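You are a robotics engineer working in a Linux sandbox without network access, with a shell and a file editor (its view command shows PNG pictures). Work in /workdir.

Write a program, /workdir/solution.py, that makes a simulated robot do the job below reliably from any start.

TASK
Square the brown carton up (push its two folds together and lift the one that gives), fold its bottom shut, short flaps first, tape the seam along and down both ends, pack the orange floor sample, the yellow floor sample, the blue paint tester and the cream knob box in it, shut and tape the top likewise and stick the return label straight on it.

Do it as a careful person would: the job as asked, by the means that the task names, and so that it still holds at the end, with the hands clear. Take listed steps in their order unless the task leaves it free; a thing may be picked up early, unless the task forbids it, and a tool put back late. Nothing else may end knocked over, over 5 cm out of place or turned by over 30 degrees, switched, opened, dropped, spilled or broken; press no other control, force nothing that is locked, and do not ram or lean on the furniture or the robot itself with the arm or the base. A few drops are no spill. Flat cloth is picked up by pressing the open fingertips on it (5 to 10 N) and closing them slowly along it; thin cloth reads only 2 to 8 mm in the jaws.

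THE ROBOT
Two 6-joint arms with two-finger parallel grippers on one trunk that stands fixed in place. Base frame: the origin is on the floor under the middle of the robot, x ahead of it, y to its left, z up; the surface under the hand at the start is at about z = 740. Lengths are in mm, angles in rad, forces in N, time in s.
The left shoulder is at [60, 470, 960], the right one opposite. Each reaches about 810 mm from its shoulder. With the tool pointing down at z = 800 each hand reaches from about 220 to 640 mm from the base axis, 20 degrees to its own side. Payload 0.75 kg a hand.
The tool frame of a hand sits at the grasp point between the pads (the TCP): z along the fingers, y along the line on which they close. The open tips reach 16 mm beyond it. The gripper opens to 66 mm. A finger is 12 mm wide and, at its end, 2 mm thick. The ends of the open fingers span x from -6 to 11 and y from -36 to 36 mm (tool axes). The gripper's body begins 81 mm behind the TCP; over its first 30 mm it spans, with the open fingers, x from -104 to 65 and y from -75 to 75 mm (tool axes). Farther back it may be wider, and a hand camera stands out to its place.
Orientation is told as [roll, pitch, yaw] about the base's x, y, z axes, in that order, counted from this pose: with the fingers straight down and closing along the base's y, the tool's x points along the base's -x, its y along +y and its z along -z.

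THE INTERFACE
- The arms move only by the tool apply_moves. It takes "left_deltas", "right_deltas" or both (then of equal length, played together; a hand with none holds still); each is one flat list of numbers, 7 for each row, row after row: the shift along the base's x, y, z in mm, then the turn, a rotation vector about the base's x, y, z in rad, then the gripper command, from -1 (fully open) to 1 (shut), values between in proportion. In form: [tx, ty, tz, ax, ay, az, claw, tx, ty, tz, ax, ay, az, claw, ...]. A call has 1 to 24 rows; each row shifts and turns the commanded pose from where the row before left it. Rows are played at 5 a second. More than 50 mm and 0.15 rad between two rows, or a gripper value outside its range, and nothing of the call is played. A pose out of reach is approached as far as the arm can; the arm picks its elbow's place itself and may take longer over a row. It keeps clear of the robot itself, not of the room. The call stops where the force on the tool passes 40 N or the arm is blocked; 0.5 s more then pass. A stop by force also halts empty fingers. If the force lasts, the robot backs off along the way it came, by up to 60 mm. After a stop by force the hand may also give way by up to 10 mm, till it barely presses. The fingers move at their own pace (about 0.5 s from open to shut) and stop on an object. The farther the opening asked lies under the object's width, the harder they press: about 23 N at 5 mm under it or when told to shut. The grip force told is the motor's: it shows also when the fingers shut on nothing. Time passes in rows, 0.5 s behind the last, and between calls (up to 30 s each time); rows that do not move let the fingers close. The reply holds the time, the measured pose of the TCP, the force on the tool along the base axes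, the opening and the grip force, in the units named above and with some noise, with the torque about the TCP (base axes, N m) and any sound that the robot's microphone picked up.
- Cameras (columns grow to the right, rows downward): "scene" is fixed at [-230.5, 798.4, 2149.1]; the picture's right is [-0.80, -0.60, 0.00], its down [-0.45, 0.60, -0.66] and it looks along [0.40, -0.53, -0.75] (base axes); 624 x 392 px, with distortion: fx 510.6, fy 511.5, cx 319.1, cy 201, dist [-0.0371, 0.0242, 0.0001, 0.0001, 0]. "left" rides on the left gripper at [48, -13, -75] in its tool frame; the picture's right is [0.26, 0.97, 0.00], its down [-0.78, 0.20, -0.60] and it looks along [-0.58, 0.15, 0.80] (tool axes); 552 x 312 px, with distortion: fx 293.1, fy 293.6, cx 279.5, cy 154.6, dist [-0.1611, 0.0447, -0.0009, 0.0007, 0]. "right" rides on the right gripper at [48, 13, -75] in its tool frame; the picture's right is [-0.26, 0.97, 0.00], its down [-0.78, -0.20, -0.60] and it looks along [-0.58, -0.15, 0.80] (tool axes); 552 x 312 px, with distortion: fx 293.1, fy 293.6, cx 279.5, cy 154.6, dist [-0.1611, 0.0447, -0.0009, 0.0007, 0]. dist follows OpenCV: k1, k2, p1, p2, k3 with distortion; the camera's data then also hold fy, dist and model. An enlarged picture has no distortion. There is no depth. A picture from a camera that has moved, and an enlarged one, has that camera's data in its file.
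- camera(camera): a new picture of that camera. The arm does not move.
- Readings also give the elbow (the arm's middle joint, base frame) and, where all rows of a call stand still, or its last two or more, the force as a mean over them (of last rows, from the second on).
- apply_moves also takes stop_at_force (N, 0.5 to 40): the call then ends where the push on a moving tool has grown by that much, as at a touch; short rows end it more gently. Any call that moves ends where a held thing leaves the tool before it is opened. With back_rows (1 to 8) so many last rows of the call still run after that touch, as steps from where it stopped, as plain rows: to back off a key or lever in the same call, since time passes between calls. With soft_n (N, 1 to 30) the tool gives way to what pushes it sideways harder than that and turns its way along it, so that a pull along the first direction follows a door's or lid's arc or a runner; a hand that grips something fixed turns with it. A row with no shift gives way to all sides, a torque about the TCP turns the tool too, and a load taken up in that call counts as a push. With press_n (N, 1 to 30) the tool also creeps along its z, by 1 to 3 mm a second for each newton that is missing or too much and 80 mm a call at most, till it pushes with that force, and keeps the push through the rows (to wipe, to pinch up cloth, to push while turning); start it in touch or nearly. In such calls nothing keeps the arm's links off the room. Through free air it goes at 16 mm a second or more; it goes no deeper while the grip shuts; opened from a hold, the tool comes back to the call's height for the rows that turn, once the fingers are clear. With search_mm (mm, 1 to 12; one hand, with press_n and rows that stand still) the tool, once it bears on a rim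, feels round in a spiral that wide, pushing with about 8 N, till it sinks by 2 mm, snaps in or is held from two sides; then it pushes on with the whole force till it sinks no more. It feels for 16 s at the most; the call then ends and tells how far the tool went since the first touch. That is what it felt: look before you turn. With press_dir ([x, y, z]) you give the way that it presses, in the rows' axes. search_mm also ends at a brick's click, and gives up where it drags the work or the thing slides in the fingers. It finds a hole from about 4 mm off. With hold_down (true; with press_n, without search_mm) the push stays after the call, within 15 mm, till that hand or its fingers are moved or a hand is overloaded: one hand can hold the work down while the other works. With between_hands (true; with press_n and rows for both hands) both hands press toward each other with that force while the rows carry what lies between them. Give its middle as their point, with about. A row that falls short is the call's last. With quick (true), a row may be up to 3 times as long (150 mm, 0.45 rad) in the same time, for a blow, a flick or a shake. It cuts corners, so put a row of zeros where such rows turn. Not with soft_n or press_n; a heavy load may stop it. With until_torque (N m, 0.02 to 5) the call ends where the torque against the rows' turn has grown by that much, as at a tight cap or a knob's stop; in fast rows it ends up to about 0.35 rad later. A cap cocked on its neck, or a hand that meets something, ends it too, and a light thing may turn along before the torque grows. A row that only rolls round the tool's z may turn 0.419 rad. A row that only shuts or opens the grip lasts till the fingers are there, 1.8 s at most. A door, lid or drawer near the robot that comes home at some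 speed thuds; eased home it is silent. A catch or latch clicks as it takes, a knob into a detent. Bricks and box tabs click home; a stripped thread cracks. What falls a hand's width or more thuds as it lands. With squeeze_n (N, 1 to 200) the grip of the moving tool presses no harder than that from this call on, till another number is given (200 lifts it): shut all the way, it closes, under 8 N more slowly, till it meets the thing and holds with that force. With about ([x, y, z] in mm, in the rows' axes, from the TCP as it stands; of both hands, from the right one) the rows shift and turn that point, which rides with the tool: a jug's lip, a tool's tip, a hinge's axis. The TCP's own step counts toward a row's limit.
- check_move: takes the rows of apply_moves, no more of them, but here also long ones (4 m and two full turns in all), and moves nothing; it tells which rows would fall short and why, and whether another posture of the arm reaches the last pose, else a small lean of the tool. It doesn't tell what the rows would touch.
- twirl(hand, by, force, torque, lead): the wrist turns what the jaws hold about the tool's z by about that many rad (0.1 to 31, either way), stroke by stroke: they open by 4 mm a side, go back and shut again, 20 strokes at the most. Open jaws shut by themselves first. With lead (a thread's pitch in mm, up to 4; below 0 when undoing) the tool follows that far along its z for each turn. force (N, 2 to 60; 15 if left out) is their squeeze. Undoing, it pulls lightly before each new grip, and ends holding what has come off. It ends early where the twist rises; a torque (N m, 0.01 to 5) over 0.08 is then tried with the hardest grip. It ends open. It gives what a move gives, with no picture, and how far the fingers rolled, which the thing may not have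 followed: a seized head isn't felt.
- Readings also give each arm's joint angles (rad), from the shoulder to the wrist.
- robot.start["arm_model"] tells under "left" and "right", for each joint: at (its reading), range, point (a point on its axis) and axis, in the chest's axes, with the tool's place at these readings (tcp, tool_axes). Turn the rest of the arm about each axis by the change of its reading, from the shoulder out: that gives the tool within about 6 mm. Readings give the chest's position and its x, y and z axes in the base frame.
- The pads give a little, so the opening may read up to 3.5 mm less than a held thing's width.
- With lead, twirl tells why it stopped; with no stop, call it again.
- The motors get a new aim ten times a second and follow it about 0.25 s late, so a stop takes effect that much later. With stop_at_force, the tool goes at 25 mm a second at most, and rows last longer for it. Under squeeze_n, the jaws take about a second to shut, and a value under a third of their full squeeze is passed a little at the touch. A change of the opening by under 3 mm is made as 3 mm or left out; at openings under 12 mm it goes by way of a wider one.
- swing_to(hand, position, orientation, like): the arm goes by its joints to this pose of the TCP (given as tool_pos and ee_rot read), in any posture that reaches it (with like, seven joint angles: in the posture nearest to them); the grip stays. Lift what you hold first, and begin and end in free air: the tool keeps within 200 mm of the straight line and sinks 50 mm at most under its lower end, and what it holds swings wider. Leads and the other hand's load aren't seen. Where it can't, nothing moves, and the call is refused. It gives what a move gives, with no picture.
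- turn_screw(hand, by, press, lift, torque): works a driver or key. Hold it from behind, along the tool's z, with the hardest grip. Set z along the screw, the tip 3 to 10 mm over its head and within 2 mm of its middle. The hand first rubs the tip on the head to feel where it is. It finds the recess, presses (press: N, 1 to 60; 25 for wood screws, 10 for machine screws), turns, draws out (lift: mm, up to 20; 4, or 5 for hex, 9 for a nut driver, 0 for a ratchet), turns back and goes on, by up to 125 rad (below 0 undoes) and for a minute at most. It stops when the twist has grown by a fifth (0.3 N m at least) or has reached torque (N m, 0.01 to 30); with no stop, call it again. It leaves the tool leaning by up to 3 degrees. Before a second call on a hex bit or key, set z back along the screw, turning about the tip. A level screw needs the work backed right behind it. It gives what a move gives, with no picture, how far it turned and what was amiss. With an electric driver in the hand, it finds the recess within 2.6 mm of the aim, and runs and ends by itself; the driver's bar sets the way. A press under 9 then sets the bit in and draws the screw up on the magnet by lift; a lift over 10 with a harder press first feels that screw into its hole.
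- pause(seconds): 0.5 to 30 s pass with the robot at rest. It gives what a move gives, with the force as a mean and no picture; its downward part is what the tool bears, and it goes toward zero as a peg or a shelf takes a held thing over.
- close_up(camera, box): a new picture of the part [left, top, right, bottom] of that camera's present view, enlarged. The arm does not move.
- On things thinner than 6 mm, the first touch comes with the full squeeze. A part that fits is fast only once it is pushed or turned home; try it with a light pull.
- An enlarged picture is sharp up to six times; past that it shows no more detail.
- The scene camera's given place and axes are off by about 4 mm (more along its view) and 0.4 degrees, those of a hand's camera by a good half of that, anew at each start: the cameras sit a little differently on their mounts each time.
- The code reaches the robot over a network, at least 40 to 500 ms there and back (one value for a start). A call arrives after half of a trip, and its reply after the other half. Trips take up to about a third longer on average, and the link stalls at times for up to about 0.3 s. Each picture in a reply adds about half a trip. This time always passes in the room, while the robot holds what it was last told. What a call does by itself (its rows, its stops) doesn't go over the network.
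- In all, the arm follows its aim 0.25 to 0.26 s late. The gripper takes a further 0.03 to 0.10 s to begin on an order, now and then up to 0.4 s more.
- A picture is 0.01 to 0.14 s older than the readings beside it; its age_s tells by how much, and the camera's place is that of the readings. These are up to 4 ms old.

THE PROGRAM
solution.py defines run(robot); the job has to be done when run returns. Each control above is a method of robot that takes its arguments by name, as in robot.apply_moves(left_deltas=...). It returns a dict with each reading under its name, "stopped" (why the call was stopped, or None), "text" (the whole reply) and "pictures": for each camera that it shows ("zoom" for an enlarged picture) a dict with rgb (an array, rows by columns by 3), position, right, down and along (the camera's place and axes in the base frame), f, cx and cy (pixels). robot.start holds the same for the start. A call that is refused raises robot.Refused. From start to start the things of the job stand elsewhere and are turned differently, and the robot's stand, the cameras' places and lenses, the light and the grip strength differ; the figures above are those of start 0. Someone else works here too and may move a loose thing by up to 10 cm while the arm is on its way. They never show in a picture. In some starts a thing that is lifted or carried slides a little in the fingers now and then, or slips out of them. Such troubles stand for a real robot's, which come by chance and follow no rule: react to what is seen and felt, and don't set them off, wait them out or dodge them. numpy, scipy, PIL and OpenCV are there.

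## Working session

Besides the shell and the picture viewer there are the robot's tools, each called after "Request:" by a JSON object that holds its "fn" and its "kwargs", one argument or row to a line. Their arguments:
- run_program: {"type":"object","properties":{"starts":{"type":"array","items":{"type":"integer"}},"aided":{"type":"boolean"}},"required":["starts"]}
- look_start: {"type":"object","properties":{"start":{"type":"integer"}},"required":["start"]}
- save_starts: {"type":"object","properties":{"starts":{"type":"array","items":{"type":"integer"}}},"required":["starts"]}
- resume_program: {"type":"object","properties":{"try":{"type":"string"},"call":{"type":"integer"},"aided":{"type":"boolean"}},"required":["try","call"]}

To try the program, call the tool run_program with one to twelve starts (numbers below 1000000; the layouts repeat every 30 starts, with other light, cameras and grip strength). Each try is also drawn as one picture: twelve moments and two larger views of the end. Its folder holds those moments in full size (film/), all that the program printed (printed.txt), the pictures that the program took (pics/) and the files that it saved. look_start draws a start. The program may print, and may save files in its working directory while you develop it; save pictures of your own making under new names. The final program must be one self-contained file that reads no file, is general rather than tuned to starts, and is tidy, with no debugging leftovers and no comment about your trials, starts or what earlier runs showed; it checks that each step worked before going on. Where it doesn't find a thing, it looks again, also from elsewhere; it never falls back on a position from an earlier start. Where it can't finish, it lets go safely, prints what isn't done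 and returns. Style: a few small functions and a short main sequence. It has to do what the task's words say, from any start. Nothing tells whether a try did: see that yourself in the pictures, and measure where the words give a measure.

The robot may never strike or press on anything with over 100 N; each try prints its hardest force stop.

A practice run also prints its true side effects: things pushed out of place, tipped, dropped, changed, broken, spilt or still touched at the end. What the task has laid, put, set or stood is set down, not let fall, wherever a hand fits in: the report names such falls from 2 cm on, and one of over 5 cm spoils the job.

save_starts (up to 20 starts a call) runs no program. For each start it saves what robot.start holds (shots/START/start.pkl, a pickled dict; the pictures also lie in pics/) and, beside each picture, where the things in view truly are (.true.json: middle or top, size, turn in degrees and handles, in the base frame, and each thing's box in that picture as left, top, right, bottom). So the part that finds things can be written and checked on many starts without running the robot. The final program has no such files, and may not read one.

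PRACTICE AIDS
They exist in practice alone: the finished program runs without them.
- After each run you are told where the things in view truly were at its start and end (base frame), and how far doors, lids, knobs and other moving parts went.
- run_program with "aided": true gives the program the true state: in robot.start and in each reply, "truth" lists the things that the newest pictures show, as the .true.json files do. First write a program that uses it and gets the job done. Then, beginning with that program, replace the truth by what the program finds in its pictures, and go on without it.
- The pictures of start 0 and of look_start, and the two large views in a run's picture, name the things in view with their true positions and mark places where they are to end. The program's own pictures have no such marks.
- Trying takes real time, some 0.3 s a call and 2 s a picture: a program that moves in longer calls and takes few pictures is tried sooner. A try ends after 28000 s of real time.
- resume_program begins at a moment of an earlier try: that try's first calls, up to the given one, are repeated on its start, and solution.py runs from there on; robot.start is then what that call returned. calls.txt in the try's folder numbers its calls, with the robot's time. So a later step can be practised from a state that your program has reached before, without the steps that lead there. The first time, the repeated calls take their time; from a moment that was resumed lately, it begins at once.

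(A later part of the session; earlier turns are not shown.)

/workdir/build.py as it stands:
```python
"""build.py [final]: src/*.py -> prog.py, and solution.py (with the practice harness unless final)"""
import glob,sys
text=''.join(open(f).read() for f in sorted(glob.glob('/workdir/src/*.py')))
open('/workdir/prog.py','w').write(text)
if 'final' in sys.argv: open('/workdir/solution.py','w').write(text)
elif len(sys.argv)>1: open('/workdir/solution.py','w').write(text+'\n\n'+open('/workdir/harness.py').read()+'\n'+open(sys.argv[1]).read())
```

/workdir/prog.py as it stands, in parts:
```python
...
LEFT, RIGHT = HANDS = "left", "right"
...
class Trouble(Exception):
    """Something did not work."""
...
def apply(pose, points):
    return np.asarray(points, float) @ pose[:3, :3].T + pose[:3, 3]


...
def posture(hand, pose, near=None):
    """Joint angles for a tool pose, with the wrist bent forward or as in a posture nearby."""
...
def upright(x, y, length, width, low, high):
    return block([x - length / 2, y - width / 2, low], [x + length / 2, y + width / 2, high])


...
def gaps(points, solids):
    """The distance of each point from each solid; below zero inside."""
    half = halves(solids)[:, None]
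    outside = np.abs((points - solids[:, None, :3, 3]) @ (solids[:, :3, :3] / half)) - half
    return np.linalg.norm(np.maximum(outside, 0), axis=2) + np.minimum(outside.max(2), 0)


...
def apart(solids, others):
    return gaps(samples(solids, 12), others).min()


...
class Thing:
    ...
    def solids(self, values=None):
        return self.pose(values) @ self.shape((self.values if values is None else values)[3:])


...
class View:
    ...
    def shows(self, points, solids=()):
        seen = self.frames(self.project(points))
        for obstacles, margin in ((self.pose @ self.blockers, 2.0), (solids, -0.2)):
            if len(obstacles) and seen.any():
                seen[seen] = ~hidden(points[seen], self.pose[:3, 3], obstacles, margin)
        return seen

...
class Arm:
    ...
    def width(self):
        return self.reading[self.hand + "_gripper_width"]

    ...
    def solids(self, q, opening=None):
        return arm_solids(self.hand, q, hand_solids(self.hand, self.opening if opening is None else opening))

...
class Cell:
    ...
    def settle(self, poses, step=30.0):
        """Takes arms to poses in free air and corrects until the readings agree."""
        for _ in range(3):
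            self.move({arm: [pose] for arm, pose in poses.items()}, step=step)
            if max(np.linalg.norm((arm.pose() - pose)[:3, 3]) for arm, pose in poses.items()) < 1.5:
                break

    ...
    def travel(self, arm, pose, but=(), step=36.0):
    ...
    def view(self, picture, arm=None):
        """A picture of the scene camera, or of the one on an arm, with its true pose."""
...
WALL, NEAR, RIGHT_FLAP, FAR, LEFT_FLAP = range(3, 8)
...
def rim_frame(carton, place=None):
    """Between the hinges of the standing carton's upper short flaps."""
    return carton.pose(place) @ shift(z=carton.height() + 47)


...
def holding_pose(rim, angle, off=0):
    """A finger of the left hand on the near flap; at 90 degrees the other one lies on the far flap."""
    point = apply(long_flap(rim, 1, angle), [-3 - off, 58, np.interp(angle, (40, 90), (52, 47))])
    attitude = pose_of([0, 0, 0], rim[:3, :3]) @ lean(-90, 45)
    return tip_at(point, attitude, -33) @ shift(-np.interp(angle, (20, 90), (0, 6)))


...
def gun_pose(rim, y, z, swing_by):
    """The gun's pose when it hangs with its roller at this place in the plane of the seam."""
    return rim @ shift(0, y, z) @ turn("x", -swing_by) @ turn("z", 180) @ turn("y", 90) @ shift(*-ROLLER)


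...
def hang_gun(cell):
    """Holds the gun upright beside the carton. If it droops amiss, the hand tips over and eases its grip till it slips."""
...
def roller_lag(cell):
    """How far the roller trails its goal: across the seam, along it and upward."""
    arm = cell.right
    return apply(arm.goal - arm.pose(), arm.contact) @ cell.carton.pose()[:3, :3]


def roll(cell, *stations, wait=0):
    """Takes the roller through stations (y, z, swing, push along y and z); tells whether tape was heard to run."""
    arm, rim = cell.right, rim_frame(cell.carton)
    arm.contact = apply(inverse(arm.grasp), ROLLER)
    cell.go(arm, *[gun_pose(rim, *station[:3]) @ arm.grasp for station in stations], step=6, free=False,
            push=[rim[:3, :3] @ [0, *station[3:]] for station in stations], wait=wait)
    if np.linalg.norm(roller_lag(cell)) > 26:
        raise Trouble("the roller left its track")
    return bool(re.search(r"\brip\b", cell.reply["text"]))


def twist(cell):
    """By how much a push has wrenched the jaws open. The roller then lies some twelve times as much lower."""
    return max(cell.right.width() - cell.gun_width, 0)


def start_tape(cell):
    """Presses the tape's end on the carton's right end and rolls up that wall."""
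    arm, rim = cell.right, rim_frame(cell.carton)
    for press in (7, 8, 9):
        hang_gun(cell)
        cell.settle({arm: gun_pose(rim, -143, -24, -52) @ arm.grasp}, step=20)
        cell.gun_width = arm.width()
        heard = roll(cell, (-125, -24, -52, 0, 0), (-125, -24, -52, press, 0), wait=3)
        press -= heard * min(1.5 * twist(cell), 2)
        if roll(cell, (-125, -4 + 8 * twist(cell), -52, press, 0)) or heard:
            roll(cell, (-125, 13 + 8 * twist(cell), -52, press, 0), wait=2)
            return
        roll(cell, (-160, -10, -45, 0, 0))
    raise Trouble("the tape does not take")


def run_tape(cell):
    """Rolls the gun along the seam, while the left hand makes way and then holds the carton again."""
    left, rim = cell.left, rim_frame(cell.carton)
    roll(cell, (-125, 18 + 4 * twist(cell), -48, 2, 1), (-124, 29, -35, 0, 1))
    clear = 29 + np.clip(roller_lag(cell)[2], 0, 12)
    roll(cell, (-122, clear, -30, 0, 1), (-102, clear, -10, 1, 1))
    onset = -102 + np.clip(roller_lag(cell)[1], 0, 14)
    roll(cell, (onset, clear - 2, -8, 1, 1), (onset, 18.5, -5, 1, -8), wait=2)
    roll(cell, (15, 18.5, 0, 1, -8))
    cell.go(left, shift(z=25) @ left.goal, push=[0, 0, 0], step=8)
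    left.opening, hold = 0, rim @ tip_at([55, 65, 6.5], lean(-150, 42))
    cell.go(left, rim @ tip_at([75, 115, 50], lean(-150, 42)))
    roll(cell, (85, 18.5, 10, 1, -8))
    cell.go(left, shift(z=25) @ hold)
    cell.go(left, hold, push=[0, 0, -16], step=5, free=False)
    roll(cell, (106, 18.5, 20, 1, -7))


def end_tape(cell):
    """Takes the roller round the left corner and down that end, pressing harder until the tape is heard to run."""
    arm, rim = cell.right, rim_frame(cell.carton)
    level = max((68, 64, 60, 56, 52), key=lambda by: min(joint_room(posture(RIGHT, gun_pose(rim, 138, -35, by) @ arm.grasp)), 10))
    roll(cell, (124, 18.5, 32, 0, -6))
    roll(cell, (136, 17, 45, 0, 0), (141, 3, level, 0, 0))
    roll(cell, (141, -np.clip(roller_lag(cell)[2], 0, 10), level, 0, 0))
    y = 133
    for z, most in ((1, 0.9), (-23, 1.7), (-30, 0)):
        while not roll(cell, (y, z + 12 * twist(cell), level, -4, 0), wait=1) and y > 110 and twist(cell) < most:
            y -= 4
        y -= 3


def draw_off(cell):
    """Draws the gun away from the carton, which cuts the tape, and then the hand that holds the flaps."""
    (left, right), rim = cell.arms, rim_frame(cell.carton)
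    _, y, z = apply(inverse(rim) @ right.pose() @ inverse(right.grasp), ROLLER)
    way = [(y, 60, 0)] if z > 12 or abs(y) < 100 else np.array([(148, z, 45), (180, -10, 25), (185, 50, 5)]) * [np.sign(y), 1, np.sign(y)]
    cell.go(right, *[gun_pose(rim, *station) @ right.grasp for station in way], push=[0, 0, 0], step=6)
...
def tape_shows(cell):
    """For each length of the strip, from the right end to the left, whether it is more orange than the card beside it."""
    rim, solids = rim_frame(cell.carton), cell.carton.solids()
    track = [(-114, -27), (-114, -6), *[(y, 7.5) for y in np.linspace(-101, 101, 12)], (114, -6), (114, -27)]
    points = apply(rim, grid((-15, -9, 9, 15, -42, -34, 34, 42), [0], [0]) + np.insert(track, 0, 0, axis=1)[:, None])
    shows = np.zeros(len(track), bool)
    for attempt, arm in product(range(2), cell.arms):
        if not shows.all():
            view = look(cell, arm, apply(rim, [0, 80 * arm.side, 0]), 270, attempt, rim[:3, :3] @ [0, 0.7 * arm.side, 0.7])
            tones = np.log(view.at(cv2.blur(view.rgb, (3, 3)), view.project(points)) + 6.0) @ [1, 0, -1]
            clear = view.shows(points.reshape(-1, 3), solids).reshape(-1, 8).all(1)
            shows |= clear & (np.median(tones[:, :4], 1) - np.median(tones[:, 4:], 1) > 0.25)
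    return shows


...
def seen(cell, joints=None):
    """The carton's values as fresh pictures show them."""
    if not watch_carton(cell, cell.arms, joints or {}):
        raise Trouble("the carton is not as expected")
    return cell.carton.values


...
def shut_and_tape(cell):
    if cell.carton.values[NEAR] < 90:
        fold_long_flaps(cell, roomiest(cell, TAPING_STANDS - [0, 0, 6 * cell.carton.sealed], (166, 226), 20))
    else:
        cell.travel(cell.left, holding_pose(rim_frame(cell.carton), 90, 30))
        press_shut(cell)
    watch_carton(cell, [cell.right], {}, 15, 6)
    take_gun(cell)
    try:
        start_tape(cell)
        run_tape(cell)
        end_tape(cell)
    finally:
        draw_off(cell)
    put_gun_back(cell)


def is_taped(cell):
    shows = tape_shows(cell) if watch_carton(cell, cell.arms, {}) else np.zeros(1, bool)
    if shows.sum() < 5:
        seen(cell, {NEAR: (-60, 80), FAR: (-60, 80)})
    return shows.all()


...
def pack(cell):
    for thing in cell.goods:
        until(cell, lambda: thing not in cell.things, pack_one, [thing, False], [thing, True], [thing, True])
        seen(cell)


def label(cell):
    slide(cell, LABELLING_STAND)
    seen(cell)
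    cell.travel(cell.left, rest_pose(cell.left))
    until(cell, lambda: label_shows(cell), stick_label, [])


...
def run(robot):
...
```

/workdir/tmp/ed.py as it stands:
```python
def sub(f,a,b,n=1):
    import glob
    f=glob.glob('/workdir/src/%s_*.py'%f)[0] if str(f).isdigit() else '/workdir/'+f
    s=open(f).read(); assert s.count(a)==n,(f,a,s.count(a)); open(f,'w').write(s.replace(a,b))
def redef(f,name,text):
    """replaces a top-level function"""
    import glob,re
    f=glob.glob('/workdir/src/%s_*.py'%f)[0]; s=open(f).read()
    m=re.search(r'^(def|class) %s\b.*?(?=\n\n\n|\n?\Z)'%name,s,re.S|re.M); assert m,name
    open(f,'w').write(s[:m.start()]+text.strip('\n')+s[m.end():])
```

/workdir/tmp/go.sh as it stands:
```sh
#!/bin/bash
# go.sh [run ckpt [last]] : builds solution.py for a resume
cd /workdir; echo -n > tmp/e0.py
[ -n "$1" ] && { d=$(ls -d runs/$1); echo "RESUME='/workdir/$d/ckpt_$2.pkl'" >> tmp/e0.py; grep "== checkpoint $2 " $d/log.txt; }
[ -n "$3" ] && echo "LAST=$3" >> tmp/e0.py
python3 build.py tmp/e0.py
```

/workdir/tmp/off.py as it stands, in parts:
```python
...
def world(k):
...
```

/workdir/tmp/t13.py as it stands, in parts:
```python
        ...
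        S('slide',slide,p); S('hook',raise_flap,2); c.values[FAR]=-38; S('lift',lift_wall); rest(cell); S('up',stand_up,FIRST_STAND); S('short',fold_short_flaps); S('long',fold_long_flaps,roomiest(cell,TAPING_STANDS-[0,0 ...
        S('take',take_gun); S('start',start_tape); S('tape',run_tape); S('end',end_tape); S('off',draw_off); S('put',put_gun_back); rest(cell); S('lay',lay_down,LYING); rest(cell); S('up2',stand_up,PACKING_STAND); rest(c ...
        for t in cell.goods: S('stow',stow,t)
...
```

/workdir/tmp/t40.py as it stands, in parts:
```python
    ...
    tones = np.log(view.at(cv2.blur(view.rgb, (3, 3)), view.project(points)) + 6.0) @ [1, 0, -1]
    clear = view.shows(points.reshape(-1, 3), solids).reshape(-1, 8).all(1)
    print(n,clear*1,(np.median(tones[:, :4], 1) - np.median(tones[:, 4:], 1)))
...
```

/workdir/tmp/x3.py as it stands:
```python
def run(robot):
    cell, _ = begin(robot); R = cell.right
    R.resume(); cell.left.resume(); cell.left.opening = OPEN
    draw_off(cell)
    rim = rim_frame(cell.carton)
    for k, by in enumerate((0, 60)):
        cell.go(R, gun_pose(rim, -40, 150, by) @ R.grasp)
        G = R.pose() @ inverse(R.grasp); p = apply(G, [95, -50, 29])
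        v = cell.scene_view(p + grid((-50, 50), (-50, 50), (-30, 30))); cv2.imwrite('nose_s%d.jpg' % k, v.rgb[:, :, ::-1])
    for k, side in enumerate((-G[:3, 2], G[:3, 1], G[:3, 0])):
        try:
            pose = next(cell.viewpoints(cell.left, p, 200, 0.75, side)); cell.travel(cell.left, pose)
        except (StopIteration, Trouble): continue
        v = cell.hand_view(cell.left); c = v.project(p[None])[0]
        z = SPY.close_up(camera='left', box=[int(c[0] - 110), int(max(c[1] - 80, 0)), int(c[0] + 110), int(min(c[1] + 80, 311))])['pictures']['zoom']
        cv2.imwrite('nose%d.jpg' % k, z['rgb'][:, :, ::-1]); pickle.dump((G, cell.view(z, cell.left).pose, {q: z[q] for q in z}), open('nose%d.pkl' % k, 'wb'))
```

```bash
cd /workdir/tmp; cat off.py | cut -c1-200 | head -30; cat > t42.py <<'E'
from off import *
np.set_printoptions(precision=0,suppress=True,linewidth=200)
S=[(386,-82,47),(386,-66,47),(390,-52,47),(386,-82,41),(386,-66,44),(370,-60,47),(372,-75,44)]
print(S)
for k in range(30):
    r,cell=world(k); c=cell.carton; c.pitch,c.sealed=90,True; c.values[3]=90
    others=cell.label.solids(); out=[]
    for st in S:
        c.values[:3]=st; rim=rim_frame(c)
        g=min(apart(gun_pose(rim,*p)@cell.gun.boxes,others) for p in ((-143,-30,-52),(-220,40,0),(-180,10,-30)))
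        out.append('%3.0f'%min(g,99))
    if min(map(int,out))<25: print(k,cell.label.values,*out)
E
timeout 300 python3 t42.py
```

```text
"""offline world from the truth, with a watcher of joint room and clearance"""
from t8 import *
import prog
GUNS={5:(420,-330,-5),14:(502,-318,5),18:(470,-480,0),25:(452,-318,5),27:(560,-370,0),29:(480,-360,0)}
def world(k):
    r=Fake(k); cell=Cell(r); T=truth(k); T.setdefault('red tape gun',{'centre':GUNS.get(k,(0,0,0))[:2],'yaw':GUNS.get(k,(0,0,0))[2]}); T.setdefault('blue paint tester',{'centre':(560,260),'yaw':0})
    cell.things=[cell.carton]+make_things(); cell.label,cell.gun,*cell.goods=cell.things[1:]
    for th in cell.things: th.values[:3]=tv(T,th)
    cell.wall=min(cell.wall,cell.gun.values[1]-180); cell.unexplored=[]; cell.worst={}; cell.but=[cell.carton]
    def watch(rows):
        for a in cell.arms:
            if a.hand not in rows: continue
            q=r.q[a.hand]; o=cell.right if a is cell.left else cell.left; j=np.r_[q-JOINT_LOW,JOINT_HIGH-q,q[2]-CRANK-12,q[4]-4]
            V={'q%d'%[0,1,2,3,4,5,0,1,2,3,4,5,2,4][j.argmin()]:j.min(),'plat':a.clearance([q],cell.fixtures()[:1],r.w[a.hand])[0],'wall':a.clearance([q],cell.fixtures()[1:2],r.w[a.hand])[0],'arm':a.cl
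            for th in cell.things:
                if th not in cell.but and th is not a.load: V[th.name[:5]]=a.clearance([q],th.solids(),r.w[a.hand])[0]
            for n,v in V.items(): n=a.hand[0].upper()+n; cell.worst[n]=min(cell.worst.get(n,99),v)
    r.watch=watch; return r,cell
def report(cell,tag,lim=15):
    w={n:round(v) for n,v in cell.worst.items() if v<(0 if n[1]=='q' else lim)}; cell.worst={}
    return ' %s%s'%(tag,str(w).replace("'","").replace(': ','=')) if w else ''
[(386, -82, 47), (386, -66, 47), (390, -52, 47), (386, -82, 41), (386, -66, 44), (370, -60, 47), (372, -75, 44)]
0 [ 678. -328.   -3.]   1   3   3   1   1   4   3
1 [ 648. -300.    0.]  -7  -7  -7   1  -4   1   1
2 [ 659. -178.    0.]  32  21   8  60  36  27  52
4 [ 718. -260.    4.]  18  17  12  44  29  32  43
5 [ 618. -178.  -14.]   1  -7 -16  25   3  -3  19
6 [ 695. -368.   -7.]  16  27  34  22  27  42  30
7 [ 697. -331.    1.]   3   4  10  18   7  20  20
8 [ 664. -390.    0.]  19  29  39  12  30  45  26
9 [ 642. -227.   11.]  -4  -7 -13  24   0   1  12
10 [ 710. -297.    5.]   7   6   3  32  18  21  33
11 [ 665. -362.  -10.]   2   5  18   1   3  16   6
12 [ 648. -198.    7.]  13   2  -5  44  18   9  34
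13 [ 648. -250.    0.]  -7  -7 -11   8  -4   1   3
14 [ 698. -200.    0.]  43  31  18  72  45  32  59
15 [ 648. -250.    0.]  -7  -7 -11   8  -4   1   3
16 [ 700. -206.   -9.]  37  26  17  71  43  33  59
17 [ 667. -182.    0.]  35  23  10  65  39  29  55
18 [ 652. -380.    1.]   7  15  27   3  15  29  13
19 [ 680. -251.   -5.]   5   1   1  27   3   1  13
20 [ 648. -200.    0.]   9   1 -11  39  13   4  29
21 [ 680. -283.   24.]   1   1  -2  10   1   1   4
23 [ 665. -200.   12.]  26  15   3  52  30  16  39
24 [ 698. -200.    0.]  43  31  18  72  45  32  59
25 [ 648. -200.    0.]   9   1 -11  39  13   4  29
26 [ 676. -276.    4.]   1   1   1   1   1   1   1
27 [ 541. -214.    2.] -34 -34 -34 -30 -34 -34 -34
28 [ 648. -250.    0.]  -7  -7 -11   8  -4   1   3
29 [ 728. -267.    1.]  26  26  22  51  37  42  51
```

```bash
cd /workdir/tmp; cat > t42.py <<'E'
from off import *
np.set_printoptions(precision=0,suppress=True,linewidth=200)
S=[(386,-82,47),(386,-66,47),(390,-52,47),(386,-82,41),(386,-66,44),(370,-60,47),(372,-75,44),(365,-45,47),(360,-70,47)]
print(S)
disc=np.array([[53.5*s,53.5*c,z] for s,c in map(sincos,range(0,360,10)) for z in (5,30,54)])
for k in range(30):
    r,cell=world(k); c=cell.carton; c.pitch,c.sealed=90,True; c.values[3]=90
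    others=cell.label.solids(); out=[]
    for st in S:
        c.values[:3]=st; rim=rim_frame(c)
        g=min(gaps(apply(gun_pose(rim,*p),disc),others).min() for p in ((-140,-30,-52),(-220,40,0),(-180,10,-30)))
        out.append('%3.0f'%min(g,99))
    if min(map(int,out))<15: print(k,cell.label.values,*out)
E
timeout 300 python3 t42.py; cd ..; ls runs/096_start0/*put_gun*; python3 - <<'E'
import cv2
im=cv2.imread('/workdir/runs/096_start10/pics/825_left.png'); cv2.imwrite('/workdir/tmp/a.png',cv2.resize(im[170:250,270:380],None,fx=5,fy=5,interpolation=cv2.INTER_CUBIC))
E
```

```text
[(386, -82, 47), (386, -66, 47), (390, -52, 47), (386, -82, 41), (386, -66, 44), (370, -60, 47), (372, -75, 44), (365, -45, 47), (360, -70, 47)]
0 [ 678. -328.   -3.]   9  13  23  14  14  29  18  42  29
1 [ 648. -300.    0.]  -5  -5  -4   1   1   1   1   4   1
2 [ 659. -178.    0.]  32  20   7  61  36  27  52  23  41
5 [ 618. -178.  -14.]   3  -7 -17  26   4  -1  19  -8  10
9 [ 642. -227.   11.]  -2  -5  -9  24   3   1  10   1   1
12 [ 648. -198.    7.]  13   2  -4  44  18  14  34   1  22
13 [ 648. -250.    0.]  -5  -5  -6  13   1   1   1   1   1
14 [ 698. -200.    0.]  40  25  11  71  41  32  57  32  46
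15 [ 648. -250.    0.]  -5  -5  -6  13   1   1   1   1   1
16 [ 700. -206.   -9.]  40  27  13  71  43  31  58  29  45
17 [ 667. -182.    0.]  35  23  11  65  39  31  55  20  44
19 [ 680. -251.   -5.]   1   1   1  21   1   8  14  15  17
20 [ 648. -200.    0.]   9  -2  -6  39  13   9  29   2  20
21 [ 680. -283.   24.]   1   3   3  16   1  14  11  24  11
23 [ 665. -200.   12.]  27  14   2  51  24   7  35   6  21
24 [ 698. -200.    0.]  40  25  11  71  41  32  57  32  46
25 [ 648. -200.    0.]   9  -2  -6  39  13   9  29   2  20
26 [ 676. -276.    4.]   1   1   1  12   1   3  14   8  14
27 [ 541. -214.    2.] -35 -35 -35 -31 -35 -36 -35 -36 -35
28 [ 648. -250.    0.]  -5  -5  -6  13   1   1   1   1   1
runs/096_start0/348_put_gun_back_scene.jpg
runs/096_start0/617_put_gun_back_scene.jpg
runs/096_start0/704_put_gun_back_scene.jpg
runs/096_start0/791_put_gun_back_scene.jpg
```

```bash
cd /workdir/tmp; cat > p1.py <<'E'
from ed import *
sub(8,'''def roll(cell, *stations, wait=0):''','''def roll(cell, *stations, wait=0, slack=26):''')
sub(8,'''np.linalg.norm(roller_lag(cell)) > 26''','''np.linalg.norm(roller_lag(cell)) > slack''')
redef(8,'start_tape','''
def start_tape(cell):
    """Presses the tape's end on the carton's right end and rolls up that wall, with the gun as level as there is room for."""
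    arm, rim, others = cell.right, rim_frame(cell.carton), cell.solids([cell.carton])
    ring = [[54 * sin, 54 * cos, z] for sin, cos in map(sincos, range(0, 360, 10)) for z in (5, 54)]
    level = max((-52, -48, -44, -40), key=lambda by: min(gaps(apply(gun_pose(rim, -140, -28, by), ring), others).min(), 4))
    for press in (7, 8, 9):
        hang_gun(cell)
        cell.settle({arm: gun_pose(rim, -143, -23, level) @ arm.grasp}, step=20)
        cell.gun_width = arm.width()
        heard = roll(cell, (-125, -23, level, 0, 0), (-125, -23, level, press, 0), wait=3)
        press -= heard * min(1.5 * twist(cell), 2)
        if roll(cell, (-125, -6 + 8 * twist(cell), level, press, 0)) or heard:
            roll(cell, (-125, -5 + np.clip(roller_lag(cell)[2], 0, 13) + 11 * twist(cell), level, press, 0), wait=2, slack=50)
            return level
        roll(cell, (-160, -10, level + 7, 0, 0))
    raise Trouble("the tape does not take")
''')
sub(8,'''def run_tape(cell):
    """Rolls the gun along the seam, while the left hand makes way and then holds the carton again."""
    left, rim = cell.left, rim_frame(cell.carton)
    roll(cell, (-125, 18 + 4 * twist(cell), -48, 2, 1), (-124, 29, -35, 0, 1))
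    clear = 29 + np.clip(roller_lag(cell)[2], 0, 12)
    roll(cell, (-122, clear, -30, 0, 1), (-102, clear, -10, 1, 1))''','''def run_tape(cell, level):
    """Lifts the roller over the corner and rolls it along the seam, while the left hand makes way and then holds on again."""
    left, rim = cell.left, rim_frame(cell.carton)
    y = -125 + np.clip(-roller_lag(cell)[1] - 10, 0, 20)
    roll(cell, (y, 16 + 4 * twist(cell), level + 3, 2, 1), (y + 1, 28, -35, 0, 1))
    clear = 28 + np.clip(roller_lag(cell)[2], 0, 12)
    roll(cell, (y + 3, clear, -30, 0, 1), (-102, clear, -10, 1, 1))''')
redef(8,'end_tape','''
def end_tape(cell):
    """Takes the roller round the left corner and down that end, pressing harder until the tape is heard to run."""
    arm, rim = cell.right, rim_frame(cell.carton)

    def room(by):
        poses = [gun_pose(rim, y, z, by) @ arm.grasp for y, z in ((141, 3), (125, -32))]
        return min(cell.room(arm, poses, [cell.carton]), posture(RIGHT, poses[0])[2] - 35, 10)

    level = max(range(68, 47, -2), key=room)
    roll(cell, (124, 18.5, 32, 0, -6))
    roll(cell, (136, 17, 45, 0, 0), (141, 3, level, 0, 0))
    roll(cell, (141, -np.clip(roller_lag(cell)[2], 0, 10), level, 0, 0))
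    y = 133
    for z, most in ((-2, 2.3), (-25, 2.3), (-31, 0)):
        while not roll(cell, (y, z + 12 * twist(cell), level, -4, 0), wait=1) and y > 104 and twist(cell) < most:
            y -= 4
        y -= 3
''')
sub(8,'''    rim, solids = rim_frame(cell.carton), cell.carton.solids()
    track''','''    rim = rim_frame(cell.carton)
    track''')
sub(8,'''            clear = view.shows(points.reshape(-1, 3), solids).reshape(-1, 8).all(1)''',
'''            clear = view.shows(points.reshape(-1, 3), rim @ np.array([upright(0, 0, 160, 224, -90, 6)])).reshape(-1, 8).all(1)''')
sub(9,'''        start_tape(cell)
        run_tape(cell)
''','''        run_tape(cell, start_tape(cell))
''')
sub(9,'''    if cell.carton.values[NEAR] < 90:''','''    if cell.carton.values[[NEAR, FAR]].min() < 78:''')
sub(9,'''    else:
        cell.travel(cell.left, holding_pose(rim_frame(cell.carton), 90, 30))''','''    else:
        cell.carton.values[[NEAR, FAR]] = 90
        cell.travel(cell.left, holding_pose(rim_frame(cell.carton), 90, 30))''')
sub(9,'''    if shows.sum() < 5:
        seen(cell, {NEAR: (-60, 80), FAR: (-60, 80)})''','''    if not shows[2:-2].any():
        seen(cell, {NEAR: (-60, 90), FAR: (-60, 90)})''')
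E
python3 p1.py; sed -i "s/S('start',start_tape); S('tape',run_tape)/S('start',start_tape); S('tape',run_tape,-52)/g" t13.py; cd ..; python3 build.py; cd tmp; timeout 300 python3 t13.py 1 0; cd ..; grep -h -B1 -A12 "406/891" runs/096_start4/log.txt | cut -c1-200 | head -40
```

```text
1  (462, -20, 0) stow{Lyello=5} start{Rlabel=5} label{Rcarto=-1, Lcarto=-1} 507 1172 38s
0  (462, -20, 0) put{Rq5=-2} start{Rq5=-1} put{Rq5=-1} label{Rcarto=-1, Lcarto=-1} 506 1154 38s
405/888 pick_up yellow sample l err[-1.  0. -3.] w48 r err[-1. -1.  4.] w66
406/891 !! stopped in row 7 (left hand): the held thing left the tool; the commanded pose is now the measured one ['travel:718', 'play:655']
406/891   ~ heard: thud ['travel:718', 'play:655']
406/891 stow TROUBLE a move was stopped (stopped in row 7 (left hand): the held thing left the tool; the commanded pose is now the measured one)
413/902 let_go
415/906 search yellow sample [448. 350. -42.] miss [ 1.  1. -0.]
421/917 is_there yellow sample fit 0.97 [447. 349. -42.] miss [-0.  0. -0.]
423/921 is_there yellow sample fit 0.95 [446. 351. -42.] miss [-1.  2.  0.]
429/929 pick_up yellow sample l err[-1. -1. -3.] w48 r err[3. 1. 2.] w66
430/931 !! stopped in row 1 (left hand): the held thing left the tool; the commanded pose is now the measured one ['travel:718', 'play:655']
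430/931 stow TROUBLE a move was stopped (stopped in row 1 (left hand): the held thing left the tool; the commanded pose is now the measured one)
438/944 let_go
440/947 search yellow sample [444. 345. -36.] miss [-0. -0. -0.]
446/957 is_there yellow sample fit 0.96 [443. 345. -36.] miss [-1. -0. -0.]
448/960 is_there yellow sample fit 0.95 [442. 346. -36.] miss [-2.  1.  0.]
454/969 pick_up yellow sample l err[ 0. -1. -4.] w48 r err[-2. -1.  1.] w66
```

```bash
cd /workdir/tmp; python3 - <<'E'
from ed import *
sub(9,'pack_one, [thing, False], [thing, True], [thing, True])','pack_one, [thing, False], *[[thing, True]] * 4)')
E
cd ..; tmp/go.sh
```

```text
(no output)
```

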